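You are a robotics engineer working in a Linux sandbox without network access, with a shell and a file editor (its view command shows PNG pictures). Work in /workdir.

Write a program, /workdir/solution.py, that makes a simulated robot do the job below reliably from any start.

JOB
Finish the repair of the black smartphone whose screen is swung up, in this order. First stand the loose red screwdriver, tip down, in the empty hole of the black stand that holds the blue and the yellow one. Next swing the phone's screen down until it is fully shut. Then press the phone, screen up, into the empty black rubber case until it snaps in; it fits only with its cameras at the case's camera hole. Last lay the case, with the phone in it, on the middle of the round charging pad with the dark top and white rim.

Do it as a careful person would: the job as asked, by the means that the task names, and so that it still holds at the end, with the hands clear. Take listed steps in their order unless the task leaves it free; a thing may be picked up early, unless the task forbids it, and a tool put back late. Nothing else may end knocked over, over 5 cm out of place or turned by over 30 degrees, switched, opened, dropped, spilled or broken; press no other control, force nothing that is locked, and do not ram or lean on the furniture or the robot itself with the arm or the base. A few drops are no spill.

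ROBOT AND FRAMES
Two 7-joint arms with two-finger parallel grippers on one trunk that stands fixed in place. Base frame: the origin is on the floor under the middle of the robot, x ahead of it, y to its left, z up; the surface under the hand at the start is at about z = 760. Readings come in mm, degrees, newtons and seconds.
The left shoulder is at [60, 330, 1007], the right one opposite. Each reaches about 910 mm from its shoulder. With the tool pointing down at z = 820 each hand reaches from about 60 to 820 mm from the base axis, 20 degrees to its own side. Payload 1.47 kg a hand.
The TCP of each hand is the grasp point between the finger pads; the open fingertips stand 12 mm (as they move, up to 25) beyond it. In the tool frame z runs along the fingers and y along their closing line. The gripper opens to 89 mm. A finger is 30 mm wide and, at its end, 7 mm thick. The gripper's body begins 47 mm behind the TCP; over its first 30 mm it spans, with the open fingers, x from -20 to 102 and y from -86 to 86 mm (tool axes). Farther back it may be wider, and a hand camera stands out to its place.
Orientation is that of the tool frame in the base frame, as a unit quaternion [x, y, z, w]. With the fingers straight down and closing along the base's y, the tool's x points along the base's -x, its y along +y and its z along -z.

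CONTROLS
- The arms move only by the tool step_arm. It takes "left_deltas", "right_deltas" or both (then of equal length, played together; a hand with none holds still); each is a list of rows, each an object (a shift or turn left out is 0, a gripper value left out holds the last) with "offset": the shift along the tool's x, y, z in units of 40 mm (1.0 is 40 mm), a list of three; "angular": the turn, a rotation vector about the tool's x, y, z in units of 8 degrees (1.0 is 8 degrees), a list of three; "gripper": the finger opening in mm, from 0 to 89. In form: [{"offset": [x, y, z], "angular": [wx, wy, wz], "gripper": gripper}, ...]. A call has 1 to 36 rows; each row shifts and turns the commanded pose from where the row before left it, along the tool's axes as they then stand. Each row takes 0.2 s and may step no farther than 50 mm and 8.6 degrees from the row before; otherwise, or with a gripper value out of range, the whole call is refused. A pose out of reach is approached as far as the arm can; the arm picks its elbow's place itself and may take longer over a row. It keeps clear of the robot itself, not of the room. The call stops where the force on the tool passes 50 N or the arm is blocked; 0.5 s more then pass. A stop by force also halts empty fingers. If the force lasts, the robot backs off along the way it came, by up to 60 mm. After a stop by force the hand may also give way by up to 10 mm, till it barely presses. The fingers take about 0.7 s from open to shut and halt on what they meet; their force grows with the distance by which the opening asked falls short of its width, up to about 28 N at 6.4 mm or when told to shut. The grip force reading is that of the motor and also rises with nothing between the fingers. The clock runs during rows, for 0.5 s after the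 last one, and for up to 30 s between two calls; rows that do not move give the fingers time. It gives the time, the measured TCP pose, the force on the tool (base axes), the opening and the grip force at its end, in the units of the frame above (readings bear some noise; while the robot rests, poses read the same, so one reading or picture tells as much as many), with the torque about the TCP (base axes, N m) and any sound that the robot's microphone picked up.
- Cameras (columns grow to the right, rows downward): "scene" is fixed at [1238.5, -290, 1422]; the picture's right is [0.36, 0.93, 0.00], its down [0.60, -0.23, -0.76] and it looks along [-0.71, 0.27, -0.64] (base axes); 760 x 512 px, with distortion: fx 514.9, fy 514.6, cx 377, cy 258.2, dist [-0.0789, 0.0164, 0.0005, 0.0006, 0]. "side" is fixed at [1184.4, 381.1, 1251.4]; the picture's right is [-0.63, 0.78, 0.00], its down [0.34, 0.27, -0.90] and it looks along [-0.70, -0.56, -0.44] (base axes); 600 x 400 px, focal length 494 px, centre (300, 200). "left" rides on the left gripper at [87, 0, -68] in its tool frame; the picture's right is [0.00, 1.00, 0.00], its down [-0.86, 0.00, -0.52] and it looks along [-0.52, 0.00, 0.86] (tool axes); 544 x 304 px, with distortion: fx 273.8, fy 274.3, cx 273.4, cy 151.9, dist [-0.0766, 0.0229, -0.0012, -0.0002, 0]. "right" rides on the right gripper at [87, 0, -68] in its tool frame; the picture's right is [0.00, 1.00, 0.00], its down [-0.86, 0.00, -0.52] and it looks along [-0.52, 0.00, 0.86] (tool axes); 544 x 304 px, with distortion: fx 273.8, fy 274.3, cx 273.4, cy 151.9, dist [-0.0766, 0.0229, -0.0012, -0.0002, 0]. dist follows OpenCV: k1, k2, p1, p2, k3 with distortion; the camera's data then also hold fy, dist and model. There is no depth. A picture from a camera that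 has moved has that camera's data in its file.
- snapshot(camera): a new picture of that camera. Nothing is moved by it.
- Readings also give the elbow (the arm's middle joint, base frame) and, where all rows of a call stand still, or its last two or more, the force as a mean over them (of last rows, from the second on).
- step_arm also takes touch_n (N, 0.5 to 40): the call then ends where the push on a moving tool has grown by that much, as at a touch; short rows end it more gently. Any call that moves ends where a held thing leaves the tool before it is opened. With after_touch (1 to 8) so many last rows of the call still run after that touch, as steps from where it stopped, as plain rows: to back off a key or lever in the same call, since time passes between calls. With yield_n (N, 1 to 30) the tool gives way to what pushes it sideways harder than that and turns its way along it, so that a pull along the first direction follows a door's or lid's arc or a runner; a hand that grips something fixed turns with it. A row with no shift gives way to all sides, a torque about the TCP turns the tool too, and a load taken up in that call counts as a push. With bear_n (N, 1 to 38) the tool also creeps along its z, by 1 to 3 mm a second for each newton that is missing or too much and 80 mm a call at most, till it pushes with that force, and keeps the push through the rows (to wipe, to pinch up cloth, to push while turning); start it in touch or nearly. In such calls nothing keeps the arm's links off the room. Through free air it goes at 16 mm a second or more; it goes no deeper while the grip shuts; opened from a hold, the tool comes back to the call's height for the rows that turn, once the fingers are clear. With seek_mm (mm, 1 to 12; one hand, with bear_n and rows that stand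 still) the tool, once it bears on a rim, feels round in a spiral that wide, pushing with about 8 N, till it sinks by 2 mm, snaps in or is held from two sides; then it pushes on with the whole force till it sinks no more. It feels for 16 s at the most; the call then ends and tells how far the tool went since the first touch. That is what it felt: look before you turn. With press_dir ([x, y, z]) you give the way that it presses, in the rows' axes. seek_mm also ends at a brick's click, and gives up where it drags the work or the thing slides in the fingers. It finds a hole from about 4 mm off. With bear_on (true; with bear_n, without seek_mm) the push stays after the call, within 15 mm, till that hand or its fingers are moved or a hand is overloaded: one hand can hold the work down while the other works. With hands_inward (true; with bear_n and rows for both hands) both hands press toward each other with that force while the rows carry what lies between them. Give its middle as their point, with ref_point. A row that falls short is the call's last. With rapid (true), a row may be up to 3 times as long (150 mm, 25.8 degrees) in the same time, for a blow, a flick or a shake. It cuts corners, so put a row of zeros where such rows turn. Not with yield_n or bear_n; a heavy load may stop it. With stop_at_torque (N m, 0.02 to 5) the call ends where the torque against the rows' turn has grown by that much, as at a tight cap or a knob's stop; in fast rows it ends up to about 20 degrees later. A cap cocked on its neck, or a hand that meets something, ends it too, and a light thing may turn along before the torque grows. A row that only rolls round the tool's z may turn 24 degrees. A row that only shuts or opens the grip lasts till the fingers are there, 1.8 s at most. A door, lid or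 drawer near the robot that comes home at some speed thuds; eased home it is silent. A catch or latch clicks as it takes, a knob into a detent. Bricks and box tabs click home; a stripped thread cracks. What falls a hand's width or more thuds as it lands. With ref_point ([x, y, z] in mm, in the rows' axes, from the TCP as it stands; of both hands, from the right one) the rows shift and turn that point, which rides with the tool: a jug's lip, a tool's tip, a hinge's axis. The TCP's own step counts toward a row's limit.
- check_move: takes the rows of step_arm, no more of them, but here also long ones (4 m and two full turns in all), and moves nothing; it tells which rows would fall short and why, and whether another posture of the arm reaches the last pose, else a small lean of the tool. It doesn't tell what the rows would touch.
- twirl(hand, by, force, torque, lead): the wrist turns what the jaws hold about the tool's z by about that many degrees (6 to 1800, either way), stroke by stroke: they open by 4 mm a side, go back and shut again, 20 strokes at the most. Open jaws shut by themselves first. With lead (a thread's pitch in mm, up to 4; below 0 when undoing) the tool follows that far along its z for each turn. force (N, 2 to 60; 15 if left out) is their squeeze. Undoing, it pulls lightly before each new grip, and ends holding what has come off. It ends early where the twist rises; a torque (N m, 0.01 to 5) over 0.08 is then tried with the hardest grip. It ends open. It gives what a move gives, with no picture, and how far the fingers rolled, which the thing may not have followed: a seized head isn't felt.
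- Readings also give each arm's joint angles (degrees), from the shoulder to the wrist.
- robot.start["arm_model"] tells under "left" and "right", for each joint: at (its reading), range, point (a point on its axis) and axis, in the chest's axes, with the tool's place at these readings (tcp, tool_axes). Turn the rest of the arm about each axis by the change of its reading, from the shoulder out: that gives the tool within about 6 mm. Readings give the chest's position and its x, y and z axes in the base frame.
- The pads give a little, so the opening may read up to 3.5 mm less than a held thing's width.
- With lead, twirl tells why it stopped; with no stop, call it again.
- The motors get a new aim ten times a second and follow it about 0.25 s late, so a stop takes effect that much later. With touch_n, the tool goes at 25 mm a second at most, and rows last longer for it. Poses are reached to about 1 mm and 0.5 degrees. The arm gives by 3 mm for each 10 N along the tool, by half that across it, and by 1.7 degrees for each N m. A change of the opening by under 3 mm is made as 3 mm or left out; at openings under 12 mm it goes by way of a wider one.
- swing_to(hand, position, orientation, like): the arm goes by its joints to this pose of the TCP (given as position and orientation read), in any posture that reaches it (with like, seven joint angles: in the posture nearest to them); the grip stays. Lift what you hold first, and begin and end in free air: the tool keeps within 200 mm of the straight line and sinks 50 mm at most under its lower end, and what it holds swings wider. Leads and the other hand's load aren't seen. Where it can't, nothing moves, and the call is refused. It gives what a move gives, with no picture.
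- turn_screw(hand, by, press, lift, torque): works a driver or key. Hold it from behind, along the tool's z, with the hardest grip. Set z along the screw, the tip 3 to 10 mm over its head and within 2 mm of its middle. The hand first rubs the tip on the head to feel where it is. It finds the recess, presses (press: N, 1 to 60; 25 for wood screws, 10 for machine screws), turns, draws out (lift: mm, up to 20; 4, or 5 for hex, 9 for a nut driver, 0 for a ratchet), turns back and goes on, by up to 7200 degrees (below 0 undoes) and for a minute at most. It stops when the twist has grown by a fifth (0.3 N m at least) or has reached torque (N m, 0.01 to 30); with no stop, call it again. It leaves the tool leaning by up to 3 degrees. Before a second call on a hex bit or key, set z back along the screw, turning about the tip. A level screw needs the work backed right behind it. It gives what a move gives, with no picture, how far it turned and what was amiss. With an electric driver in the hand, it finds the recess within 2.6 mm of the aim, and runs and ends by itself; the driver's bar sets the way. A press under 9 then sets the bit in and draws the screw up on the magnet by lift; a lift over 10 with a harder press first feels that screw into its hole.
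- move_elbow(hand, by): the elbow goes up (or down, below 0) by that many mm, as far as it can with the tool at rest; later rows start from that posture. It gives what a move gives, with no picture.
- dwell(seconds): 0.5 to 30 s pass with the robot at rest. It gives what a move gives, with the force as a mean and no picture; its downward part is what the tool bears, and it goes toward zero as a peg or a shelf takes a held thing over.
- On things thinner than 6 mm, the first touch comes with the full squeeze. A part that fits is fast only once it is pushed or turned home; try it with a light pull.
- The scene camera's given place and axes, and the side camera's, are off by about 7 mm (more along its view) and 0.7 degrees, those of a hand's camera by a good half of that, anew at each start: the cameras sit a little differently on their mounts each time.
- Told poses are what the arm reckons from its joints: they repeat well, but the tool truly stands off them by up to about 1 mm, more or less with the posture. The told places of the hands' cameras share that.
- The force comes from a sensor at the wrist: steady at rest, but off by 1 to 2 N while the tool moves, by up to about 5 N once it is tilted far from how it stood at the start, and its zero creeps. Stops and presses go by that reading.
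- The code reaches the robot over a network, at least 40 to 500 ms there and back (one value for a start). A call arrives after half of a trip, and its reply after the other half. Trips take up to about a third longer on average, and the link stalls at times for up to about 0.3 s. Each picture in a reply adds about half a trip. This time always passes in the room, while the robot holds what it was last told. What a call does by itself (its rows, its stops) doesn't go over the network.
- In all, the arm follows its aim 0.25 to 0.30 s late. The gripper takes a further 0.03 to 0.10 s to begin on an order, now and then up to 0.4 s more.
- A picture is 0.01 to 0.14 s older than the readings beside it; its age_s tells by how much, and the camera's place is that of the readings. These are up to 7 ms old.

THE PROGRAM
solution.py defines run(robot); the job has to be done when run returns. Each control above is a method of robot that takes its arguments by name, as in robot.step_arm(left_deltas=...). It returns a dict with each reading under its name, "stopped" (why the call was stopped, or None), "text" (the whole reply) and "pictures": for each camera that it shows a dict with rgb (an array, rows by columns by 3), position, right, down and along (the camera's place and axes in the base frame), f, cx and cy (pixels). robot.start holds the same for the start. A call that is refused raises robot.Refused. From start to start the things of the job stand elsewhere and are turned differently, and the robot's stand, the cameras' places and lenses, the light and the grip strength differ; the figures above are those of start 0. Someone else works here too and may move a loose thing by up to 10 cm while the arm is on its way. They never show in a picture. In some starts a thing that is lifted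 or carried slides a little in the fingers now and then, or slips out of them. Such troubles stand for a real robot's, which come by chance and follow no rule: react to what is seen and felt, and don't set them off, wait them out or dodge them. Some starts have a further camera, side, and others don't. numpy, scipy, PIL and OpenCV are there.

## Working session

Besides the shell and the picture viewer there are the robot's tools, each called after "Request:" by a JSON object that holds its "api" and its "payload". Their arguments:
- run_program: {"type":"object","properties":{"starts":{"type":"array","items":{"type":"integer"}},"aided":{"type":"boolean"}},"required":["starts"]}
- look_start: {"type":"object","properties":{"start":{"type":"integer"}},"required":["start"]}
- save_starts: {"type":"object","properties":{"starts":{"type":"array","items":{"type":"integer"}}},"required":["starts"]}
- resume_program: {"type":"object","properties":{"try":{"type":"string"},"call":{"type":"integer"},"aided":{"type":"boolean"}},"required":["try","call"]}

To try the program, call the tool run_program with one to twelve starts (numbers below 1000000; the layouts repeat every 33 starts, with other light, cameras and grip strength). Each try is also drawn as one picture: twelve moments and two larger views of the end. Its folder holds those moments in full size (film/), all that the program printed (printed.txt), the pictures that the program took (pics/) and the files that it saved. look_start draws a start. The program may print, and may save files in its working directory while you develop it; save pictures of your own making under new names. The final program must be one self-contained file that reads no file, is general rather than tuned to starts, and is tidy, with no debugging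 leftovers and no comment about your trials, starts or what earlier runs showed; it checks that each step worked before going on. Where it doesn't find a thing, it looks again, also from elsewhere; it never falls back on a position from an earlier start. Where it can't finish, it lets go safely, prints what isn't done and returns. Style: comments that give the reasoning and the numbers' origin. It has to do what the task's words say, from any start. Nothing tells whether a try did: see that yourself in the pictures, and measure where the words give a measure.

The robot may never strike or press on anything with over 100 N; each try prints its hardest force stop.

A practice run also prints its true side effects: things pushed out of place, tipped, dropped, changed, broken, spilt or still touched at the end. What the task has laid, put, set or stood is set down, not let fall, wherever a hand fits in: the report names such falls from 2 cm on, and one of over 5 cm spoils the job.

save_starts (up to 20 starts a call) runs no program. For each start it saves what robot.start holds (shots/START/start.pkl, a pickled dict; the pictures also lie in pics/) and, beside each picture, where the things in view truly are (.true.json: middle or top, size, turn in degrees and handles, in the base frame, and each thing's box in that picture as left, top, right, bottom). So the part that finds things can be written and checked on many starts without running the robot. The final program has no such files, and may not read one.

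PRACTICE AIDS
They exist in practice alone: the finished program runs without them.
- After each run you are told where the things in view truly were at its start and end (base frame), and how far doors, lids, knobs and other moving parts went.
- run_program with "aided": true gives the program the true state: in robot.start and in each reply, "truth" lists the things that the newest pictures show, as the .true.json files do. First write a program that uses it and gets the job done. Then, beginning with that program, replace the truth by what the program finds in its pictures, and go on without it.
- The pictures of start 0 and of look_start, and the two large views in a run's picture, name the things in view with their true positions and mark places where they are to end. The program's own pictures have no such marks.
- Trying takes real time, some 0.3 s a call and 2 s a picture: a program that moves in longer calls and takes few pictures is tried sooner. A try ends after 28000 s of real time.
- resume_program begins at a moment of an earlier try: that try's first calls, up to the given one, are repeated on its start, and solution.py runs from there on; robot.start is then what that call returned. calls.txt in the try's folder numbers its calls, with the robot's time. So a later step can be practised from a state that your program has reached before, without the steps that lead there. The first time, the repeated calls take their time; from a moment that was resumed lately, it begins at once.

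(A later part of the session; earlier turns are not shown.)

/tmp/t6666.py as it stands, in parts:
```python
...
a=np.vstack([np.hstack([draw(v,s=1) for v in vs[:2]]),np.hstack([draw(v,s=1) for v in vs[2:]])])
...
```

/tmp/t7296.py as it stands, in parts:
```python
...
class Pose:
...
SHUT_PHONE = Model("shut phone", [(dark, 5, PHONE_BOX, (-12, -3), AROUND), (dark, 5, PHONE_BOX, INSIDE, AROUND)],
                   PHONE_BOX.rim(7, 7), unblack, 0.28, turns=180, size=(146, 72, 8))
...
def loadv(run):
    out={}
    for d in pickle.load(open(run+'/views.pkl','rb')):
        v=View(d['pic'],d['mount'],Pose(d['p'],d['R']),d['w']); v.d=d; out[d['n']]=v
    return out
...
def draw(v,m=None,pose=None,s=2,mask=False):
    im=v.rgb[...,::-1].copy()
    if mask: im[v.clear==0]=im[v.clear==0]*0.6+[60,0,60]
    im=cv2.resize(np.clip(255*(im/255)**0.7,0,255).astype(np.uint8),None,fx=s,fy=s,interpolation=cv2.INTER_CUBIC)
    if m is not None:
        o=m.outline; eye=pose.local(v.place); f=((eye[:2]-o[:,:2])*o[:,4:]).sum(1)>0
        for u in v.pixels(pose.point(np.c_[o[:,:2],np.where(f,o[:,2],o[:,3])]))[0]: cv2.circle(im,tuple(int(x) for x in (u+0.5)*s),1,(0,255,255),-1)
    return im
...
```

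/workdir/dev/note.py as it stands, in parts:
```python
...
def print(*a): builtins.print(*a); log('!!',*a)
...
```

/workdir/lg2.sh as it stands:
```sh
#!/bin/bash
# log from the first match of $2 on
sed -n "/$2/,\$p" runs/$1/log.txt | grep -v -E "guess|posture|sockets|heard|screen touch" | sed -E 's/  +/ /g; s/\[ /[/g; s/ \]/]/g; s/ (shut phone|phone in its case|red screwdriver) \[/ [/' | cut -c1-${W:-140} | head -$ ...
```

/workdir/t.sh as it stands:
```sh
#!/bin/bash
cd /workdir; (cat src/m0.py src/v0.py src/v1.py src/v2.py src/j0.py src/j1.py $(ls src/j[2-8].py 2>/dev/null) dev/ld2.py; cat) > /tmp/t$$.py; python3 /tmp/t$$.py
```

Request:
{"api": "run_program", "payload": {"starts": [18,19,22,24,26,27], "aided": true}}

```text
start 18: the program ran to its end; ended at 336 s after 182 calls; force stops 0; side effects: none; picture: runs/033_start18/film.png
truly, at the start (base frame, mm): red precision screwdriver middle [260.0, 600.0, 766.0], turned -90.0 degrees; front driver stand hole top [412.0, 210.0, 764.0], turned -90.0 degrees; phone screen middle [338.0, 461.0, 804.0], turned to 95.0 degrees (shut 0.0, open 115.0); black phone case middle [237.0, 288.0, 765.0], turned -86.0 degrees; charging pad top [577.0, 273.0, 770.0], turned 169.0 degrees; yellow precision screwdriver middle [470.0, 212.0, 819.0], turned -90.0 degrees; blue precision screwdriver middle [442.0, 212.0, 819.0], turned -90.0 degrees; black driver stand middle [440.0, 210.0, 781.0], turned -90.0 degrees; wireless charging pad cord middle [571.0, 266.0, 791.0]; grey loudspeaker middle [469.0, 300.0, 763.0], turned -90.0 degrees; square processor chip middle [25.0, 830.0, 763.0], turned -82.0 degrees; clear zip bag middle [488.0, 301.0, 765.0], its own corners [[417.0, 303.0, 775.0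], [452.0, 239.0, 763.0], [560.0, 299.0, 761.0], [524.0, 363.0, 762.0]], 100% lying open; wireless charging pad middle [577.0, 273.0, 765.0], turned 169.0 degrees; tiny power chip middle [0.0, 818.0, 763.0], turned -36.0 degrees; yellow oil bottle cap middle [168.0, 935.0, 828.0], turned -90.0 degrees; black memory chip middle [4.0, 852.0, 763.0], turned -59.0 degrees
truly, at the end (base frame, mm): red precision screwdriver middle [417.0, 215.0, 817.0], turned 135.0 degrees; front driver stand hole top [412.0, 210.0, 764.0], turned -90.0 degrees; phone screen middle [578.0, 271.0, 778.0], turned to -0.0 degrees (shut 0.0, open 115.0); black phone case middle [578.0, 271.0, 775.0], turned 67.0 degrees; charging pad top [577.0, 273.0, 770.0], turned 169.0 degrees; masking tape piece middle [438.0, 502.0, 777.0], turned -90.0 degrees; masking tape piece middle [451.0, 498.0, 777.0], turned -90.0 degrees; masking tape piece middle [438.0, 524.0, 777.0], turned -90.0 degrees; taped screen pouch middle [439.0, 510.0, 773.0], turned -89.0 degrees; navy screen pouch middle [430.0, 515.0, 766.0], turned -88.0 degrees; silver bubble pouch middle [414.0, 514.0, 761.0], turned -88.0 degrees; black speaker module middle [408.0, 335.0, 772.0], turned -152.0 degrees; red phone battery middle [403.0, 334.0, 768.0], turned -94.0 degrees; opened phone middle [413.0, 333.0, 767.0], turned -94.0 degrees; brown flex cable middle [470.0, 407.0, 762.0], turned -90.0 degrees; flat screen pouch middle [414.0, 334.0, 762.0], turned -89.0 degrees
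truly, parts that move: phone screen turns from 0 (shut) to 115 (open) degrees: 95 at the start, -0 to 95 on the way, -0 at the end; right mouse button slides from 0 (shut) to 1 (open) mm: -0 at the start, -0 to -0 on the way, -0 at the end; left mouse button slides from 0 (shut) to 1 (open) mm: -0 at the start, -0 to -0 on the way, -0 at the end; screen connector turns from 0 (shut) to 45 (open) degrees: 0 at the start, 0 to 0 on the way, 0 at the end; battery connector turns from 0 (shut) to 45 (open) degrees: 0 at the start, 0 to 0 on the way, 0 at the end; mouse wheel turns from 0 (shut) to 360 (open) degrees: -0 at the start, -0 to -0 on the way, -0 at the end; phone power key slides from 0 (shut) to 1 (open) mm: -0 at the start, -0 to -0 on the way, -0 at the end; case side button slides from 0 (shut) to 1 (open) mm: -0 at the start, -0 to -0 on the way, -0 at the end

start 19: the program ran to its end; ended at 366 s after 190 calls; force stops 0; side effects: none; picture: runs/033_start19/film.png
truly, at the start (base frame, mm): red precision screwdriver middle [537.0, 170.0, 766.0], turned -135.0 degrees; front driver stand hole top [369.0, -214.0, 764.0], turned -135.0 degrees; phone screen middle [494.0, 17.0, 804.0], turned to 95.0 degrees (shut 0.0, open 115.0); black phone case middle [293.0, -70.0, 765.0], turned -166.0 degrees; charging pad top [559.0, -264.0, 770.0], turned 120.0 degrees; blue precision screwdriver middle [392.0, -233.0, 819.0], turned -135.0 degrees; yellow precision screwdriver middle [412.0, -253.0, 819.0], turned -135.0 degrees; black driver stand middle [389.0, -233.0, 781.0], turned -135.0 degrees; black speaker module middle [454.0, -122.0, 772.0], turned 163.0 degrees; red phone battery middle [451.0, -119.0, 768.0],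 turned -139.0 degrees; black phone battery middle [464.0, 52.0, 763.0], turned -143.0 degrees; opened phone middle [457.0, -127.0, 767.0], turned -139.0 degrees; flat screen pouch middle [458.0, -127.0, 762.0], turned -134.0 degrees; black smartphone middle [471.0, 47.0, 763.0], turned -143.0 degrees; screen connector middle [489.0, 37.0, 764.0], turned to 0.0 degrees (shut 0.0, open 45.0); grey loudspeaker middle [473.0, -191.0, 763.0], turned -135.0 degrees
truly, at the end (base frame, mm): red precision screwdriver middle [366.0, -215.0, 819.0], turned 73.0 degrees; front driver stand hole top [369.0, -214.0, 764.0], turned -135.0 degrees; phone screen middle [557.0, -265.0, 778.0], turned to -0.0 degrees (shut 0.0, open 115.0); black phone case middle [557.0, -265.0, 775.0], turned 12.0 degrees; charging pad top [559.0, -264.0, 770.0], turned 120.0 degrees; yellow precision screwdriver middle [412.0, -253.0, 819.0], turned -135.0 degrees; blue precision screwdriver middle [392.0, -233.0, 819.0], turned -135.0 degrees; wireless charging pad plug middle [566.0, -382.0, 772.0], turned -135.0 degrees; black driver stand middle [389.0, -233.0, 781.0], turned -135.0 degrees; wireless charging pad cord middle [536.0, -280.0, 788.0]; black phone battery middle [561.0, -272.0, 774.0], turned 12.0 degrees; black smartphone middle [557.0, -265.0, 774.0], turned 12.0 degrees; screen connector middle [545.0, -248.0, 775.0], turned to 0.0 degrees (shut 0.0, open 45.0); wireless charging pad middle [559.0, -264.0, 765.0], turned 120.0 degrees; clear zip bag middle [492.0, -201.0, 765.0], its own corners [[445.0, -148.0, 774.0], [422.0, -217.0, 765.0], [539.0, -256.0, 761.0], [562.0, -185.0, 761.0]], 100% lying open; grey loudspeaker middle [473.0, -191.0, 763.0], turned -135.0 degrees
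truly, parts that move: phone screen turns from 0 (shut) to 115 (open) degrees: 95 at the start, -0 to 95 on the way, -0 at the end; screen connector turns from 0 (shut) to 45 (open) degrees: 0 at the start, 0 to 0 on the way, 0 at the end; battery connector turns from 0 (shut) to 45 (open) degrees: 0 at the start, 0 to 0 on the way, 0 at the end; right mouse button slides from 0 (shut) to 1 (open) mm: -0 at the start, -0 to -0 on the way, -0 at the end; left mouse button slides from 0 (shut) to 1 (open) mm: -0 at the start, -0 to -0 on the way, -0 at the end; mouse wheel turns from 0 (shut) to 360 (open) degrees: -0 at the start, -0 to -0 on the way, -0 at the end; case side button slides from 0 (shut) to 1 (open) mm: -0 at the start, -0 to -0 on the way, -0 at the end; alcohol pump dish slides from 0 (shut) to 6 (open) mm: -0 at the start, -0 to -0 on the way, -0 at the end

start 22: the program ran to its end; ended at 473 s after 249 calls; force stops 0; side effects: none; picture: runs/033_start22/film.png
truly, at the start (base frame, mm): red precision screwdriver middle [608.0, 240.0, 766.0], turned -135.0 degrees; front driver stand hole top [440.0, -143.0, 764.0], turned -135.0 degrees; phone screen middle [565.0, 87.0, 804.0], turned to 95.0 degrees (shut 0.0, open 115.0); black phone case middle [367.0, -11.0, 765.0], turned 103.0 degrees; charging pad top [640.0, -182.0, 770.0], turned 0.0 degrees; blue precision screwdriver middle [463.0, -163.0, 819.0], turned -135.0 degrees; yellow precision screwdriver middle [483.0, -182.0, 819.0], turned -135.0 degrees; black driver stand middle [460.0, -163.0, 781.0], turned -135.0 degrees; black speaker module middle [525.0, -51.0, 772.0], turned 163.0 degrees; grey loudspeaker middle [544.0, -120.0, 763.0], turned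 -135.0 degrees; red phone battery middle [521.0, -49.0, 768.0], turned -139.0 degrees; opened phone middle [528.0, -57.0, 767.0], turned -139.0 degrees; clear zip bag middle [564.0, -127.0, 765.0], its own corners [[518.0, -73.0, 774.0], [494.0, -143.0, 768.0], [611.0, -182.0, 761.0], [635.0, -111.0, 762.0]], 100% lying open; flat screen pouch middle [529.0, -56.0, 762.0], turned -134.0 degrees; black sub board middle [579.0, -98.0, 762.0], turned -135.0 degrees; grey earpiece flex middle [596.0, -115.0, 762.0], turned -135.0 degrees
truly, at the end (base frame, mm): red precision screwdriver middle [440.0, -149.0, 817.0], turned 0.0 degrees; front driver stand hole top [440.0, -143.0, 764.0], turned -135.0 degrees; phone screen middle [640.0, -183.0, 778.0], turned to -0.0 degrees (shut 0.0, open 115.0); black phone case middle [640.0, -183.0, 775.0], turned 24.0 degrees; charging pad top [640.0, -182.0, 770.0], turned 0.0 degrees; yellow precision screwdriver middle [483.0, -182.0, 819.0], turned -135.0 degrees; blue precision screwdriver middle [463.0, -163.0, 819.0], turned -135.0 degrees; black driver stand middle [460.0, -163.0, 781.0], turned -135.0 degrees; wireless charging pad plug middle [636.0, -311.0, 772.0], turned -135.0 degrees
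truly, parts that move: phone screen turns from 0 (shut) to 115 (open) degrees: 95 at the start, -0 to 95 on the way, -0 at the end; screen connector turns from 0 (shut) to 45 (open) degrees: 0 at the start, 0 to 0 on the way, 0 at the end; battery connector turns from 0 (shut) to 45 (open) degrees: 0 at the start, 0 to 0 on the way, 0 at the end; right mouse button slides from 0 (shut) to 1 (open) mm: -0 at the start, -0 to -0 on the way, -0 at the end; left mouse button slides from 0 (shut) to 1 (open) mm: -0 at the start, -0 to -0 on the way, -0 at the end; mouse wheel turns from 0 (shut) to 360 (open) degrees: -0 at the start, -0 to -0 on the way, -0 at the end; case side button slides from 0 (shut) to 1 (open) mm: -0 at the start, -0 to -0 on the way, -0 at the end; phone power key slides from 0 (shut) to 1 (open) mm: -0 at the start, -0 to -0 on the way, -0 at the end
Trying to press the phone into its case: the phone doesn't snap in.

start 24: the program ran to its end; ended at 438 s after 215 calls; force stops 0; side effects: none; picture: runs/033_start24/film.png
truly, at the start (base frame, mm): red precision screwdriver middle [608.0, 241.0, 766.0], turned -135.0 degrees; front driver stand hole top [440.0, -143.0, 764.0], turned -135.0 degrees; phone screen middle [565.0, 88.0, 804.0], turned to 95.0 degrees (shut 0.0, open 115.0); black phone case middle [371.0, 3.0, 765.0], turned -29.0 degrees; charging pad top [639.0, -183.0, 770.0], turned 30.0 degrees; blue precision screwdriver middle [463.0, -163.0, 819.0], turned -135.0 degrees; yellow precision screwdriver middle [483.0, -182.0, 819.0], turned -135.0 degrees; black driver stand middle [460.0, -163.0, 781.0], turned -135.0 degrees; black speaker module middle [525.0, -51.0, 772.0], turned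 163.0 degrees; grey loudspeaker middle [544.0, -120.0, 763.0], turned -135.0 degrees; red phone battery middle [521.0, -49.0, 768.0], turned -139.0 degrees; opened phone middle [528.0, -56.0, 767.0], turned -139.0 degrees; clear zip bag middle [565.0, -126.0, 766.0], its own corners [[519.0, -72.0, 774.0], [495.0, -142.0, 769.0], [610.0, -181.0, 761.0], [635.0, -112.0, 762.0]], 100% lying open; flat screen pouch middle [529.0, -56.0, 762.0], turned -134.0 degrees; black sub board middle [579.0, -98.0, 762.0], turned -135.0 degrees; grey earpiece flex middle [596.0, -115.0, 762.0], turned -135.0 degrees
truly, at the end (base frame, mm): red precision screwdriver middle [441.0, -148.0, 818.0], turned 0.0 degrees; front driver stand hole top [440.0, -143.0, 764.0], turned -135.0 degrees; phone screen middle [639.0, -185.0, 778.0], turned to -0.0 degrees (shut 0.0, open 115.0); black phone case middle [639.0, -185.0, 775.0], turned 72.0 degrees; charging pad top [648.0, -183.0, 770.0], turned 18.0 degrees; yellow precision screwdriver middle [483.0, -182.0, 819.0], turned -135.0 degrees; blue precision screwdriver middle [463.0, -163.0, 819.0], turned -135.0 degrees; black driver stand middle [460.0, -163.0, 781.0], turned -135.0 degrees; wireless charging pad plug middle [636.0, -311.0, 772.0], turned -135.0 degrees
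truly, parts that move: phone screen turns from 0 (shut) to 115 (open) degrees: 95 at the start, -0 to 95 on the way, -0 at the end; screen connector turns from 0 (shut) to 45 (open) degrees: 0 at the start, 0 to 0 on the way, 0 at the end; battery connector turns from 0 (shut) to 45 (open) degrees: 0 at the start, 0 to 0 on the way, 0 at the end; right mouse button slides from 0 (shut) to 1 (open) mm: -0 at the start, -0 to -0 on the way, -0 at the end; left mouse button slides from 0 (shut) to 1 (open) mm: -0 at the start, -0 to -0 on the way, -0 at the end; mouse wheel turns from 0 (shut) to 360 (open) degrees: -0 at the start, -0 to -0 on the way, -0 at the end; case side button slides from 0 (shut) to 1 (open) mm: -0 at the start, -0 to -0 on the way, -0 at the end; phone power key slides from 0 (shut) to 1 (open) mm: -0 at the start, -0 to -0 on the way, -0 at the end

start 26: the program ran to its end; ended at 497 s after 253 calls; force stops 0; side effects: none; picture: runs/033_start26/film.png
truly, at the start (base frame, mm): red precision screwdriver middle [608.0, 240.0, 766.0], turned -135.0 degrees; front driver stand hole top [440.0, -143.0, 764.0], turned -135.0 degrees; phone screen middle [565.0, 87.0, 804.0], turned to 95.0 degrees (shut 0.0, open 115.0); black phone case middle [347.0, -26.0, 765.0], turned 117.0 degrees; charging pad top [640.0, -182.0, 770.0], turned -11.0 degrees; blue precision screwdriver middle [463.0, -163.0, 819.0], turned -135.0 degrees; yellow precision screwdriver middle [483.0, -182.0, 819.0], turned -135.0 degrees; black driver stand middle [460.0, -163.0, 781.0], turned -135.0 degrees; black speaker module middle [525.0, -51.0, 772.0], turned 163.0 degrees; red phone battery middle [521.0, -49.0, 768.0], turned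 -139.0 degrees; grey loudspeaker middle [544.0, -120.0, 763.0], turned -135.0 degrees; opened phone middle [528.0, -57.0, 767.0], turned -139.0 degrees; flat screen pouch middle [529.0, -56.0, 762.0], turned -134.0 degrees; clear zip bag middle [564.0, -127.0, 765.0], its own corners [[517.0, -74.0, 774.0], [494.0, -143.0, 768.0], [611.0, -182.0, 761.0], [634.0, -111.0, 762.0]], 100% lying open; case side button middle [325.0, -69.0, 765.0], slid to -0.0 (shut 0.0, open 1.0); black sub board middle [579.0, -98.0, 762.0], turned -135.0 degrees
truly, at the end (base frame, mm): red precision screwdriver middle [438.0, -141.0, 819.0], turned 93.0 degrees; front driver stand hole top [440.0, -143.0, 764.0], turned -135.0 degrees; phone screen middle [639.0, -183.0, 778.0], turned to -0.0 degrees (shut 0.0, open 115.0); black phone case middle [639.0, -183.0, 775.0], turned 24.0 degrees; charging pad top [640.0, -182.0, 770.0], turned -11.0 degrees; yellow precision screwdriver middle [483.0, -182.0, 819.0], turned -135.0 degrees; blue precision screwdriver middle [463.0, -163.0, 819.0], turned -135.0 degrees; black driver stand middle [460.0, -163.0, 781.0], turned -135.0 degrees; wireless charging pad plug middle [636.0, -311.0, 772.0], turned -135.0 degrees
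truly, parts that move: phone screen turns from 0 (shut) to 115 (open) degrees: 95 at the start, -0 to 95 on the way, -0 at the end; case side button slides from 0 (shut) to 1 (open) mm: -0 at the start, -0 to -0 on the way, -0 at the end; screen connector turns from 0 (shut) to 45 (open) degrees: 0 at the start, 0 to 0 on the way, 0 at the end; battery connector turns from 0 (shut) to 45 (open) degrees: 0 at the start, 0 to 0 on the way, 0 at the end; right mouse button slides from 0 (shut) to 1 (open) mm: -0 at the start, -0 to -0 on the way, -0 at the end; left mouse button slides from 0 (shut) to 1 (open) mm: -0 at the start, -0 to -0 on the way, -0 at the end; mouse wheel turns from 0 (shut) to 360 (open) degrees: -0 at the start, -0 to -0 on the way, -0 at the end; phone power key slides from 0 (shut) to 1 (open) mm: -0 at the start, -0 to -0 on the way, -0 at the end
Trying to stand the red screwdriver in its hole: the red screwdriver is not where it was.
Trying to stand the red screwdriver in its hole: the left arm fell short.
Trying to press the phone into its case: the phone has shifted in the fingers.

start 27: the program ran to its end; ended at 515 s after 250 calls; force stops 0; side effects: none; picture: runs/033_start27/film.png
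truly, at the start (base frame, mm): red precision screwdriver middle [608.0, 240.0, 766.0], turned -135.0 degrees; front driver stand hole top [440.0, -143.0, 764.0], turned -135.0 degrees; phone screen middle [565.0, 87.0, 804.0], turned to 95.0 degrees (shut 0.0, open 115.0); black phone case middle [389.0, 30.0, 765.0], turned 49.0 degrees; charging pad top [640.0, -184.0, 770.0], turned 135.0 degrees; blue precision screwdriver middle [463.0, -163.0, 819.0], turned -135.0 degrees; yellow precision screwdriver middle [483.0, -182.0, 819.0], turned -135.0 degrees; black driver stand middle [460.0, -163.0, 781.0], turned -135.0 degrees; black speaker module middle [525.0, -51.0, 772.0], turned 163.0 degrees; grey loudspeaker middle [544.0, -120.0, 763.0], turned -135.0 degrees; red phone battery middle [521.0, -49.0, 768.0], turned -139.0 degrees; opened phone middle [528.0, -57.0, 767.0], turned -139.0 degrees; clear zip bag middle [562.0, -131.0, 765.0], its own corners [[514.0, -78.0, 774.0], [492.0, -148.0, 767.0], [610.0, -185.0, 761.0], [632.0, -114.0, 762.0]], 100% lying open; flat screen pouch middle [529.0, -56.0, 762.0], turned -134.0 degrees; black sub board middle [579.0, -98.0, 762.0], turned -135.0 degrees; wireless charging pad cord middle [601.0, -210.0, 781.0]
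truly, at the end (base frame, mm): red precision screwdriver middle [440.0, -149.0, 817.0], turned 0.0 degrees; front driver stand hole top [440.0, -143.0, 764.0], turned -135.0 degrees; phone screen middle [650.0, -184.0, 778.0], turned to -0.0 degrees (shut 0.0, open 115.0); black phone case middle [650.0, -184.0, 775.0], turned 90.0 degrees; charging pad top [640.0, -184.0, 770.0], turned 135.0 degrees; yellow precision screwdriver middle [483.0, -182.0, 819.0], turned -135.0 degrees; blue precision screwdriver middle [463.0, -163.0, 819.0], turned -135.0 degrees; black driver stand middle [460.0, -163.0, 781.0], turned -135.0 degrees; wireless charging pad plug middle [636.0, -311.0, 772.0], turned -135.0 degrees
truly, parts that move: phone screen turns from 0 (shut) to 115 (open) degrees: 95 at the start, -0 to 95 on the way, -0 at the end; screen connector turns from 0 (shut) to 45 (open) degrees: 0 at the start, 0 to 0 on the way, 0 at the end; battery connector turns from 0 (shut) to 45 (open) degrees: 0 at the start, 0 to 0 on the way, 0 at the end; right mouse button slides from 0 (shut) to 1 (open) mm: -0 at the start, -0 to -0 on the way, -0 at the end; left mouse button slides from 0 (shut) to 1 (open) mm: -0 at the start, -0 to -0 on the way, -0 at the end; mouse wheel turns from 0 (shut) to 360 (open) degrees: -0 at the start, -0 to -0 on the way, -0 at the end; case side button slides from 0 (shut) to 1 (open) mm: -0 at the start, -0 to -0 on the way, -0 at the end; phone power key slides from 0 (shut) to 1 (open) mm: -0 at the start, -0 to -0 on the way, -0 at the end
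Trying to lay the case on the charging pad: the phone in its case slipped out of the fingers.
Trying to lay the case on the charging pad: the phone in its case slipped out of the fingers.
```

```bash
cd /workdir && for s in 18 19 22 24 26 27; do echo == $s; grep -E "OFF|rise|top|nudge|pressed|!!|STOP|way |down|slid|laid|pad " runs/033_start$s/log.txt | grep -v -E "guess|recognise|peek" | sed -E 's/  +/ /g; s/\[ /[/g; s/ \]/]/g; s/(watch|peek|rise|seek|top|inserted|down|slid|laid|pad) [a-z ]+ \[[^]]*\] yaw [-0-9.]+/\1/; s/np.float64//g; s/([0-9]\.[0-9])[0-9]+/\1/g' | cut -c1-120; done
```

```text
== 18
t160 #74 pressed 8.7 ['click'] [-1. -4.6 11.6]
t210 #102 OFF 0 3.5 0
t217 #108 rise ERR [3.7 0.1 -0.5] -0.1 tilt 0/0 [-0.2 0.4 10.5]
t220 #114 OFF 0 3.5 0
t227 #120 rise ERR [4.3 0.3 -0.9] -0.1 tilt 0/0 [0.3 -0.1 10.1]
t234 #125 top ERR [4. 0.5 -10.] -0.1 tilt 1/0 0 18.2 ['click']
t237 #127 top ERR [3. -0.5 -9.] -0.1 tilt 8/0 40 17.7 ['click']
t240 #129 top ERR [4. -0.5 -10.] -0.1 tilt 1/0 -40 18.3 ['click']
t246 #134 nudge [(17.7), (18.3)] 69.4
t254 #139 top ERR [1. -1.5 -2.] -1.1 tilt 0/0 0 10.3 ['click', 'snap']
t254 #139 pressed 10.3 ['click', 'snap'] [0.2 -0.2 0.7]
t293 #159 way [2.7, 246.0, -18.0, 0.0, 84.0, 0.0, 48.0] 0 left bottle 61.9 79.9
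t313 #171 down ERR [0.7 2.3 -2.5] -0.2 tilt 0/-0 False [-0.7 0.8 -0.5] [0.3 -0.3 -2.2]
t318 #173 slid ERR [0.9 1.4 -3.2] -0.8 tilt 0/0 False [-0.3 -0.3 1.8] [0.1 0.1 -2.]
t331 #181 laid ERR [0.7 -0.3 -2.] -0.1 tilt 1/0 0.0 green 288.6
t331 #181 pad ERR [0.6 -1. -7.] 0.0 tilt None/-0 0.7 [-0.8 -1.5 -10.]
== 19
t163 #70 pressed 8.7 ['click'] [0. -0.4 0.]
t218 #100 OFF 0 -3 0
t222 #103 rise ERR [0.4 2.7 -0.5] -0.5 tilt 0/-0 [-0.4 0. 10.5]
t225 #108 OFF 0 -3 0
t232 #114 rise ERR [1. 2.3 -0.3] 0.4 tilt 0/-0 [0.2 -0.4 9.7]
t239 #119 top ERR [0.8 2.6 -6.] 0.3 tilt 7/0 0 16.1 ['click']
t243 #121 top ERR [0.8 2.6 -6.] 0.3 tilt 7/0 40 16.0 ['click']
t246 #123 top ERR [0.8 2.6 -6.] 0.3 tilt 7/0 -40 16.3 ['click']
t253 #128 nudge [(16.0), (16.3)] 70.8
t261 #133 top ERR [0.8 0.6 -5.] 0.3 tilt 5/0 0 14.5 ['click']
t264 #135 top ERR [0.8 0.6 -5.] 0.3 tilt 5/0 40 14.5 ['click']
t268 #137 top ERR [0.8 0.6 -5.] 0.3 tilt 5/0 -40 14.1 ['click']
t275 #142 nudge [(14.5), (14.1)] 69.3
t283 #147 top ERR [1.8 -0.4 -2.] -0.7 tilt 0/0 0 10.4 ['click', 'snap']
t283 #147 pressed 10.4 ['click', 'snap'] [0.3 0.2 0.4]
t324 #167 way [2.9, 192.0, -9.0, 0.0, 60.0, 12.0, 42.0] 180 right bottle 51.5 10.3
t345 #179 down ERR [1.6 2.4 -1.9] 0.0 tilt 0/0 False [0.5 -0.6 0.1] [0.1 -0.1 -2.]
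t350 #181 slid ERR [0.7 1.6 -2.1] 0.0 tilt 0/-0 False [-1.3 0.3 1.9] [0.2 -0.1 -2.1]
t361 #189 laid ERR [0. 1.3 -2.] 0.3 tilt 1/0 0.0 green 279.6
t361 #189 pad ERR [0.1 1.5 -7.] 0.0 tilt None/-0 0.9 [-2.3 -0.6 -10.]
== 22
t171 #70 pressed 8.1 ['click'] [-3.9 2.7 11.5]
t233 #101 OFF 3 3 0
t241 #107 rise ERR [-2.3 3.7 -0.1] 0.1 tilt 0/-0 [-0.2 -0.2 10.9]
t244 #112 OFF 3 3 0
t252 #118 rise ERR [-2.4 3.8 0.6] -0.0 tilt 0/0 [0.6 0.2 10.6]
t258 #123 top ERR [-3. 3.6 -10.] 0.4 tilt 0/0 0 18.5 ['click']
t262 #125 top ERR [-3. 3.6 -10.] 0.4 tilt 0/0 40 18.4 ['click']
t265 #127 top ERR [-3. 3.6 -9.] 1.4 tilt 8/0 -40 17.7 ['click']
t272 #132 nudge [(18.4), (17.7)] 71.3
t280 #137 top ERR [-1. 5.6 -6.] -0.6 tilt 3/0 0 14.6 ['click']
t283 #139 top ERR [-1. 5.6 -6.] -0.6 tilt 4/0 40 17.3 ['click']
t287 #141 top ERR [-1. 5.6 -6.] -0.6 tilt 4/0 -40 12.4 ['click']
t294 #146 nudge [(17.3), (12.4)] 70.1
t296 #147 STOP stopped in row 3 (left hand): the held thing left the tool; the commanded pose is now the measured o
t305 #153 top ERR [0. 5.6 -6.] -0.6 tilt 4/0 0 14.8 ['click']
t308 #155 top ERR [0. 5.6 -6.] -0.6 tilt 4/0 40 17.3 ['click']
t312 #157 top ERR [0. 6.6 -6.] -0.6 tilt 4/0 -40 12.1 ['click']
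t320 #162 nudge [(17.3), (12.1)] 70.1
t322 #163 STOP stopped in row 4 (left hand): the held thing left the tool; the commanded pose is now the measured o
t331 #169 top ERR [0. 6.6 -6.] 0.4 tilt 4/0 0 14.9 ['click']
t334 #171 top ERR [0. 6.6 -6.] 0.4 tilt 4/0 40 17.2 ['click']
t339 #173 top ERR [0. 6.6 -6.] 0.4 tilt 4/0 -40 12.2 ['click']
t346 #178 nudge [(17.2), (12.2)] 70.1
t349 #179 STOP stopped in row 7 (left hand): the held thing left the tool; the commanded pose is now the measured o
t352 #182 !! Trying to press the phone into its case: the phone doesn't snap in.
t376 #194 top ERR [-0.1 1.7 -6.] -0.5 tilt 3/0 0 15.2 ['click']
t380 #196 top ERR [-0.1 1.7 -6.] -0.5 tilt 3/0 40 17.7 ['click']
t384 #198 top ERR [-0.1 2.7 -6.] -0.5 tilt 4/0 -40 12.7 ['click']
t391 #203 nudge [(17.7), (12.7)] 70.1
t393 #204 STOP stopped in row 6 (right hand): the held thing left the tool; the commanded pose is now the measured 
t401 #209 top ERR [-0.1 -2.3 -2.] -1.5 tilt 0/0 0 10.3 ['click', 'click', 'snap']
t401 #209 pressed 10.3 ['click', 'click', 'snap'] [0.5 0.4 1.]
t440 #229 way [1.3, 204.0, -9.0, 0.0, 0.0, 0.0, 42.0] 180 right bottle 97.7 52.7
t458 #241 down ERR [-0.4 -0.9 -1.9] -0.2 tilt 0/0 True [-0.9 -1. 0.1] [0.6 0.6 -1.1]
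t468 #248 laid ERR [-0.1 -1. -6.] -0.0 tilt 1/1 1.1 green 281.6
t468 #248 pad ERR [-0.1 1.3 -7.] -0.0 tilt None/0 0.5 [-1.5 -2.9 -6.]
== 24
t172 #69 pressed 9.8 ['click'] [-0.2 0.3 0.]
t251 #106 OFF 0 0 3
t259 #112 rise ERR [1.4 1. 0.1] -3.2 tilt 0/0 [0.3 -0. 10.1]
t262 #117 OFF 0 0 3
t270 #123 rise ERR [1.4 1.2 -0.] -3.6 tilt 0/-0 [-0.6 -0.1 10.]
t278 #128 top ERR [2. 1.3 -10.] -4.0 tilt 0/0 0 18.6 ['click']
t281 #130 top ERR [2. 1.3 -10.] -4.0 tilt 0/0 40 18.8 ['click']
t284 #132 top ERR [2. 1.3 -10.] -4.0 tilt 0/0 -40 18.9 ['click']
t292 #137 nudge [(18.8), (18.9)] 72.8
t298 #142 top ERR [1. -0.7 -10.] -2.0 tilt 0/0 0 18.8 ['click']
t301 #144 top ERR [1. -0.7 -10.] -2.0 tilt 0/0 40 18.8 ['click']
t304 #146 top ERR [1. -0.7 -10.] -2.0 tilt 0/0 -40 18.8 ['click']
t313 #151 nudge [(18.8), (18.8)] 71.6
t320 #156 top ERR [1. -1.7 -5.] -0.0 tilt 6/0 0 15.4 ['click']
t324 #158 top ERR [1. -0.7 -2.] -0.0 tilt 0/0 40 10.4 ['click', 'snap']
t329 #160 top ERR [1. -0.7 -2.] -0.0 tilt 0/0 -40 10.3 ['click', 'snap']
t336 #165 nudge [(10.4), (10.3)] 69.2
t344 #170 top ERR [1. 0.3 -2.] -0.0 tilt 0/0 0 10.4 ['click', 'snap']
t344 #170 pressed 10.4 ['click', 'snap'] [-0.5 -0.5 0.7]
t396 #192 way [16.8, 252.0, -51.0, 0.0, 30.0, -24.0, 42.0] 180 right bottle 91.9 24.8
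t416 #204 down ERR [0.3 1.3 -2.3] -0.1 tilt 0/0 True [0. 0.2 1.7] [0. -0.6 0.]
t420 #206 slid ERR [1.3 1. -2.2] -0.1 tilt 0/-0 False [0.4 -0.1 1.8] [-0.4 0.1 -2.4]
t433 #214 laid ERR [1.4 -0.9 -2.] -0.3 tilt 1/0 0.0 green 280.1
t433 #214 pad ERR [-9.8 -9.9 -7.] 0.0 tilt None/-0 0.0 [7.3 0.1 -10.]
== 26
t75 #32 !! Trying to stand the red screwdriver in its hole: the red screwdriver is not where it was.
t140 #66 !! Trying to stand the red screwdriver in its hole: the left arm fell short.
t207 #88 pressed 8.5 ['click'] [0.1 -0.2 0.4]
t268 #118 !! Trying to press the phone into its case: the phone has shifted in the fingers.
t344 #159 OFF -4 -2.5 2
t352 #165 rise ERR [6.1 -6.7 -0.3] -1.5 tilt 0/-0 [0.2 0.6 9.7]
t355 #170 OFF -4 -2.5 2
t362 #176 rise ERR [5.8 -4.4 0.5] -1.4 tilt 0/-0 [0.1 -0.2 10.5]
t370 #181 top ERR [4.8 -5.2 -6.] -0.5 tilt 4/0 0 15.2 ['click']
t374 #183 top ERR [4.8 -5.2 -6.] -0.5 tilt 4/0 40 12.4 ['click']
t378 #185 top ERR [4.8 -5.2 -6.] -0.5 tilt 4/0 -40 17.6 ['click']
t386 #190 nudge [(12.4), (17.6)] 69.9
t397 #198 top ERR [-0.2 -2.2 -6.] -0.5 tilt 4/0 0 15.3 ['click']
t401 #200 top ERR [-0.2 -2.2 -6.] -0.5 tilt 4/0 40 12.5 ['click']
t405 #202 top ERR [-0.2 -2.2 -6.] -0.5 tilt 4/0 -40 17.9 ['click']
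t412 #207 nudge [(12.5), (17.9)] 71.8
t423 #213 top ERR [-1.2 2.8 -2.] 0.5 tilt 0/0 0 10.1 ['click', 'snap']
t423 #213 pressed 10.1 ['click', 'snap'] [-0.2 -0.4 0.1]
t464 #233 way [1.3, 204.0, -9.0, 0.0, 0.0, 0.0, 42.0] 180 right bottle 97.6 52.6
t482 #245 down ERR [0.5 0.5 -2.7] -0.3 tilt 0/-0 True [-0.8 -0.5 0.3] [0. 0.3 -1.7]
t492 #252 laid ERR [0.1 0.5 -2.] -0.0 tilt 1/0 0.0 green 283.1
t492 #252 pad ERR [0.4 -1.6 -7.] -0.0 tilt None/-0 0.6 [-0.7 1.5 -10.]
== 27
t180 #70 pressed 8.5 ['click'] [-3.8 2.8 11.8]
t236 #99 OFF 0 6 0
t245 #105 rise ERR [-3.5 5.6 0.1] -0.0 tilt 0/-0 [-0.5 -0.3 10.1]
t249 #110 OFF 0 6 0
t258 #116 rise ERR [-3. 6.5 -0.] -0.1 tilt 0/-0 [0.3 -0.5 10.]
t265 #121 top ERR [-3.3 7. -10.] -0.0 tilt 0/0 0 18.8 ['click']
t268 #123 top ERR [-3.3 7. -10.] -0.0 tilt 0/0 40 18.9 ['click']
t272 #125 top ERR [-3.3 6. -10.] 1.0 tilt 9/0 -40 17.9 ['click']
t281 #130 nudge [(18.9), (17.9)] 70.8
t289 #135 top ERR [1.7 3. -6.] -0.0 tilt 4/0 0 15.0 ['click']
t292 #137 top ERR [1.7 4. -6.] -0.0 tilt 3/0 40 17.8 ['click']
t297 #139 top ERR [2.7 4. -6.] -0.0 tilt 4/0 -40 12.5 ['click']
t306 #144 nudge [(17.8), (12.5)] 69.9
t316 #150 top ERR [1.7 -1. -2.] -0.0 tilt 0/0 0 10.1 ['click', 'snap']
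t316 #150 pressed 10.1 ['click', 'snap'] [0.4 0. 0.5]
t372 #173 way [10.8, 264.0, -18.0, 6.0, 0.0, 12.0, 42.0] 180 right bottle 62.4 34.6
t382 #181 STOP stopped in row 5 (right hand): the held thing left the tool; the commanded pose is now the measured 
t382 #181 !! Trying to lay the case on the charging pad: the phone in its case slipped out of the fingers.
t405 #192 way [10.8, 264.0, -18.0, 6.0, 0.0, 12.0, 42.0] 180 right bottle 62.4 34.6
t436 #210 STOP stopped in row 1 (right hand): the held thing left the tool; the commanded pose is now the measured 
t436 #210 !! Trying to lay the case on the charging pad: the phone in its case slipped out of the fingers.
t459 #221 way [11.3, 270.0, -9.0, 9.0, 0.0, 0.0, 42.0] 180 right bottle 52.9 39.9
t499 #242 down ERR [0.5 0.8 0.4] -0.1 tilt 1/0 True [0.3 -0.4 3.4] [0.3 0.1 -1.4]
t509 #249 laid ERR [-0.2 1.2 -2.] -0.1 tilt 1/-0 0.0 green 268.9
t509 #249 pad ERR [-0.3 1.3 -7.] 0.0 tilt None/-0 0.6 [-0. -10.1 -10.]
```

```bash
cd /workdir && W=170 N=52 ./lg2.sh 033_start26 "choose" | grep -v refused; python3 - <<'EOF'
import glob
print(sorted(glob.glob('/workdir/runs/033_start24/film/*')))
EOF
```

```text
t67 #27 choose left 4.06
t75 #32 close_in [610.1 239.2 761.3] yaw 135.0 ERR [22.2 21.2 1.3] -1.0 tilt 90/1 0.0
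t75 #32 !! Trying to stand the red screwdriver in its hole: the red screwdriver is not where it was.
t86 #38 recognise driver stand [459.6 -162.5 760.] yaw 135.0 ERR [-0.4 0.5 -18.] 0.0 tilt 0/-0 2 0.76 0.96
t100 #44 recognise [590.1 216.4 761.4] yaw 135.4 ERR [2.1 -1.6 1.4] -0.6 tilt 90/0 2 0.82 0.99
t100 #44 choose left 4.05
t109 #49 close_in [590.3 216. 761.4] yaw 135.4 ERR [2.3 -2. 1.4] -0.6 tilt 90/0 0.93
t110 #51 close_in [590.3 215.8 761.4] yaw 135.3 ERR [2.3 -2.2 1.4] -0.7 tilt 90/0 0.93
t126 #57 watch [445.5 -144.5 878.6] yaw 117.5 ERR [0.9 -0.4 -0.4] 114.5 tilt 1/90 1.0 [2.6 -0.4 -0.7]
t133 #61 peck [445.4 -145.1 830.7] yaw -166.9 ERR [-0.2 -1.1 -0.3] -169.9 tilt 0/90 [0. 0.] False [0.5 -0.6 15.7] [0. 0. -0.5]
t136 #63 inserted [444.2 -144.7 818.5] yaw -38.4 ERR [-0.4 -0.7 -0.5] -41.4 tilt 0/90 [-1.1 -0.1 3.5] 0.0
t140 #66 !! Trying to stand the red screwdriver in its hole: the left arm fell short.
t154 #73 recognise driver stand [459.6 -162.6 760.] yaw 135.1 ERR [-0.4 0.4 -18.] 0.1 tilt 0/-0 2 0.77 0.95
t184 #79 recognise open phone [543.4 116.7 760.] yaw 37.1 ERR [1.4 -1.3 -0.] 0.1 tilt 0/0 2 0.51 0.83
t184 #79 choose left 2.77
t196 #84 close_in open phone [542.9 116.5 760.] yaw 36.9 ERR [0.9 -1.5 -0.] -0.1 tilt 0/0 0.82
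t207 #88 pressed 8.5 ['click'] [0.1 -0.2 0.4]
t230 #95 recognise case [347.1 -26.2 760.] yaw -62.8 ERR [0.1 -0.2 -2.] 0.2 tilt 0/-0 2 0.69 0.96
t245 #101 recognise [543.1 117.2 760.] yaw 37.2 ERR [1.1 -0.8 0.] 0.2 tilt 0/-0 2 0.9 0.99
t245 #101 choose left 3.18
t253 #106 close_in [542.7 116.1 760.] yaw 37.0 ERR [0.7 -1.9 0.] -0.0 tilt 0/-0 0.99
t255 #108 close_in [541.7 115.8 760.] yaw 37.1 ERR [-0.3 -2.2 0.] 0.1 tilt 0/-0 0.85
t260 #112 watch [542.9 115.1 760.] yaw 37.2 ERR [0.9 -1.9 0.] 0.2 tilt 0/-0 0.96 [0.5 -1.4 -0.]
t268 #117 peek case [347.5 -26.4 760.] yaw -62.7 ERR [0.5 -0.4 -2.] 0.3 tilt 0/0 0.91 [0.3 0.2 0.] 0.15
t268 #118 watch [322.6 -58.4 789.9] yaw -63.6 ERR [-0.4 -3.4 -0.1] -0.6 tilt 0/-0 0.26 [4.1 0.1 0.]
t268 #118 !! Trying to press the phone into its case: the phone has shifted in the fingers.
t290 #127 recognise case [347.3 -26.4 760.] yaw -62.9 ERR [0.3 -0.4 -2.] 0.1 tilt 0/-0 2 0.74 0.96
t304 #133 recognise [544.1 115.7 760.] yaw 37.2 ERR [1.1 -0.3 0.] 0.2 tilt 0/-0 2 0.92 0.97
t304 #133 choose left 3.18
t312 #138 close_in [543.5 114.6 760.] yaw 37.0 ERR [0.5 -1.4 0.] -0.0 tilt 0/-0 0.94
t330 #147 felt [543.5 114.6 760.1] yaw 37.0 ERR [0.5 -1.4 0.1] -0.0 tilt 0/-0 tilt 0.0 seen 760.0 0.0
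t331 #149 close_in [543. 114.9 760.] yaw 37.2 ERR [-0. -1.1 0.] 0.2 tilt 0/-0 0.95
t336 #153 watch [544. 114. 760.] yaw 37.4 ERR [-0. -1. -0.] 0.4 tilt 0/-0 0.95 [0.2 -1.2 -0.]
t344 #158 peek case [347.9 -26.3 760.] yaw -62.7 ERR [0.9 -0.3 -2.] 0.3 tilt 0/-0 0.91 [0.2 0.6 0.] 0.14
t344 #159 watch [325.8 -58.4 789.5] yaw -62.2 ERR [1.8 -2.5 -0.5] 0.8 tilt 0/-0 0.51 [5.3 1. -0.]
t344 #159 OFF -4 -2.5 2
t352 #165 rise [348.1 -25.7 769.7] yaw -62.5 ERR [6.1 -6.7 -0.3] -1.5 tilt 0/-0 [0.2 0.6 9.7]
t355 #169 peek case [346.8 -28.2 760.] yaw -62.5 ERR [0.8 -0.2 -2.] 0.5 tilt 0/0 0.92 [1.2 -1.9 0.] 0.25
t355 #170 watch [317.2 -51.2 789.3] yaw -60.9 ERR [1.2 -2.2 -0.7] 1.1 tilt 0/0 0.61 [-1.7 0.7 -0.]
t355 #170 OFF -4 -2.5 2
t362 #176 rise [346.8 -28.4 770.5] yaw -62.4 ERR [5.8 -4.4 0.5] -1.4 tilt 0/-0 [0.1 -0.2 10.5]
t370 #181 top [346.8 -28.2 760.] yaw -62.5 ERR [4.8 -5.2 -6.] -0.5 tilt 4/0 0 15.23 ['click']
t374 #183 top [346.8 -28.2 760.] yaw -62.5 ERR [4.8 -5.2 -6.] -0.5 tilt 4/0 40 12.43 ['click']
t378 #185 top [346.8 -28.2 760.] yaw -62.5 ERR [4.8 -5.2 -6.] -0.5 tilt 4/0 -40 17.63 ['click']
t386 #190 nudge [np.float64(12.433333333333394), np.float64(17.633333333333326)] 69.9
t397 #198 top [346.8 -28.2 760.] yaw -62.5 ERR [-0.2 -2.2 -6.] -0.5 tilt 4/0 0 15.33 ['click']
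t401 #200 top [346.8 -28.2 760.] yaw -62.5 ERR [-0.2 -2.2 -6.] -0.5 tilt 4/0 40 12.53 ['click']
t405 #202 top [346.8 -28.2 760.] yaw -62.5 ERR [-0.2 -2.2 -6.] -0.5 tilt 4/0 -40 17.93 ['click']
t412 #207 nudge [np.float64(12.533333333333417), np.float64(17.933333333333394)] 71.8
t423 #213 top [346.8 -28.2 760.] yaw -62.5 ERR [-1.2 2.8 -2.] 0.5 tilt 0/0 0 10.13 ['click', 'snap']
t423 #213 pressed 10.13 ['click', 'snap'] [-0.2 -0.4 0.1]
t435 #220 recognise charging pad [640.4 -182. 760.] yaw 0.0 ERR [0.4 -0. -7.] 0.0 tilt None/-0 2 0.65 1.0
['/workdir/runs/033_start24/film/00_0s.png', '/workdir/runs/033_start24/film/01_19s.png', '/workdir/runs/033_start24/film/02_60s.png', '/workdir/runs/033_start24/film/03_86s.png', '/workdir/runs/033_start24/film/04_106s.png', '/workdir/runs/033_start24/film/05_149s.png', '/workdir/runs/033_start24/film/06_185s.png', '/workdir/runs/033_start24/film/07_224s.png', '/workdir/runs/033_start24/film/08_264s.png', '/workdir/runs/033_start24/film/09_329s.png', '/workdir/runs/033_start24/film/10_392s.png', '/workdir/runs/033_start24/film/11_438s.png']
```

View /workdir/runs/033_start24/film.png

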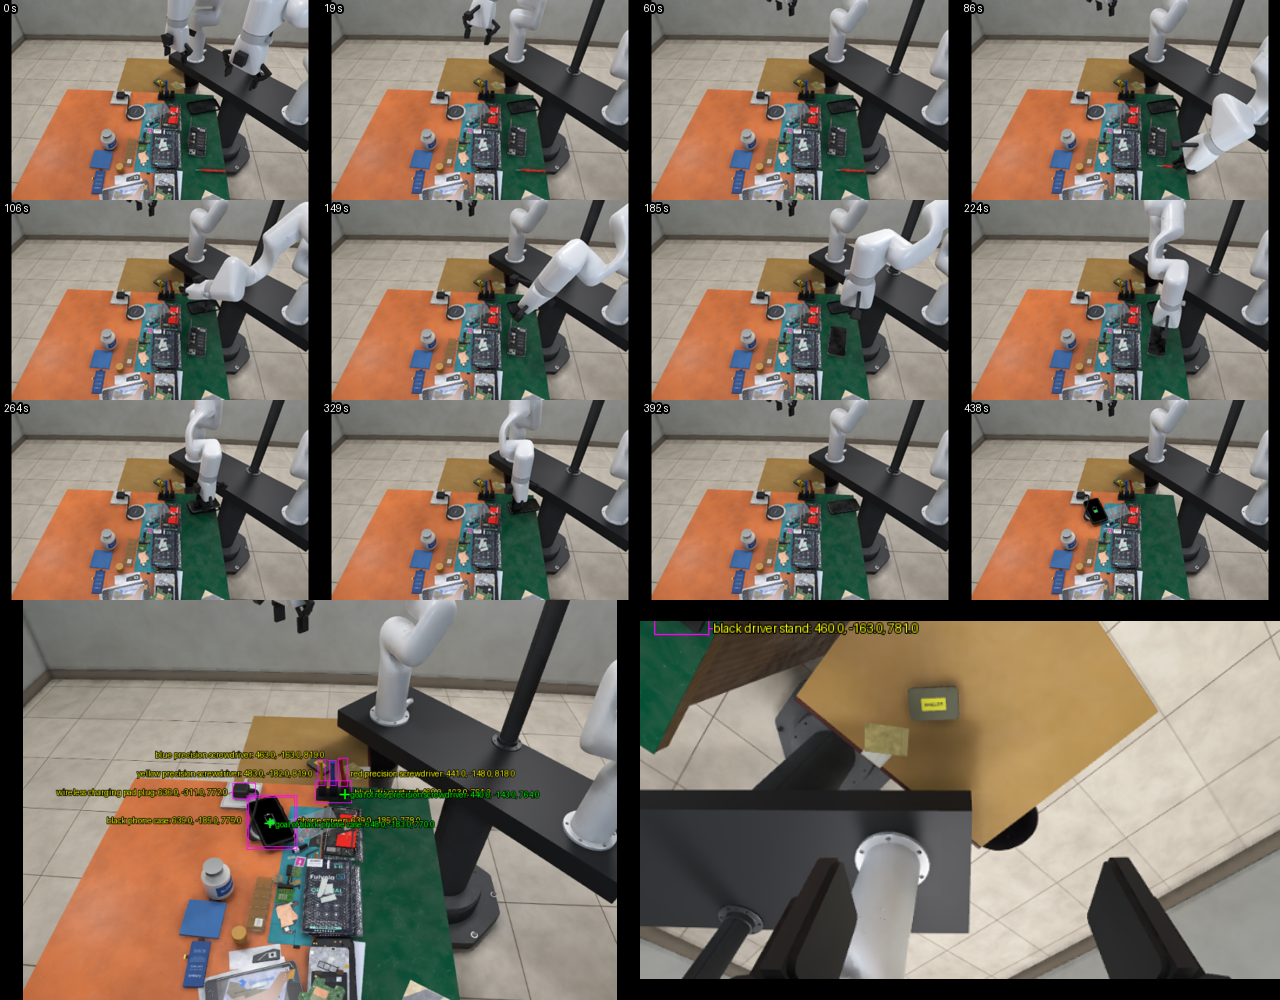

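```bash
cd /workdir && ./t.sh <<'EOF'
ims=[]
for run,n in (('033_start26',118),('033_start26',159),('033_start26',112),('033_start26',170)):
    V=loadv('runs/'+run); v=V[n]; p=Pose(v.d['p'],v.d['R'])*Pose(*v.d['grip'])
    ims.append(draw(v,SHUT_PHONE,p,s=3)[:450, 350:-350])
cv2.imwrite('v/a.png',np.vstack([np.hstack(ims[:2]),np.hstack(ims[2:])]))
EOF
grep -n -B3 -A3 "fell short" runs/033_start26/log.txt | cut -c1-200; sed -n '62,68p' runs/033_start26/calls.txt | cut -c1-300
```

```text
33-t137 #64    posture step_arm left [ 416.8 -133.9  843. ] [126.  66. -62. 112. 129.  -5. 128.]
34-t139 #65    posture step_arm left [ 395.2 -125.9  856.5] [127.  61. -66. 110. 167.  -9.  85.]
35-t140 #66    posture step_arm left [ 395.3 -126.1  856.2] [127.  61. -66. 110. 167.  -9.  85.]
36:t140 #66 !! Trying to stand the red screwdriver in its hole: the left arm fell short.
37-t142 #67    posture step_arm left [ 394.3 -126.   954.8] [128.  44. -67. 109. 147. -19.  91.]
38-t143 #68    posture step_arm left [ 394.8 -124.7 1060.5] [126.  28. -64. 100. 141. -33.  81.]
39-t154 #73 recognise driver stand [ 459.6 -162.6  760. ] yaw 135.1 ERR [ -0.4   0.4 -18. ] 0.1 tilt 0/-0 2 0.77 0.95
62 136.0 s step_arm
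63 136.2 s snapshot
64 137.4 s step_arm
65 139.4 s step_arm
66 140.3 s step_arm
67 141.6 s step_arm
68 142.9 s step_arm
```

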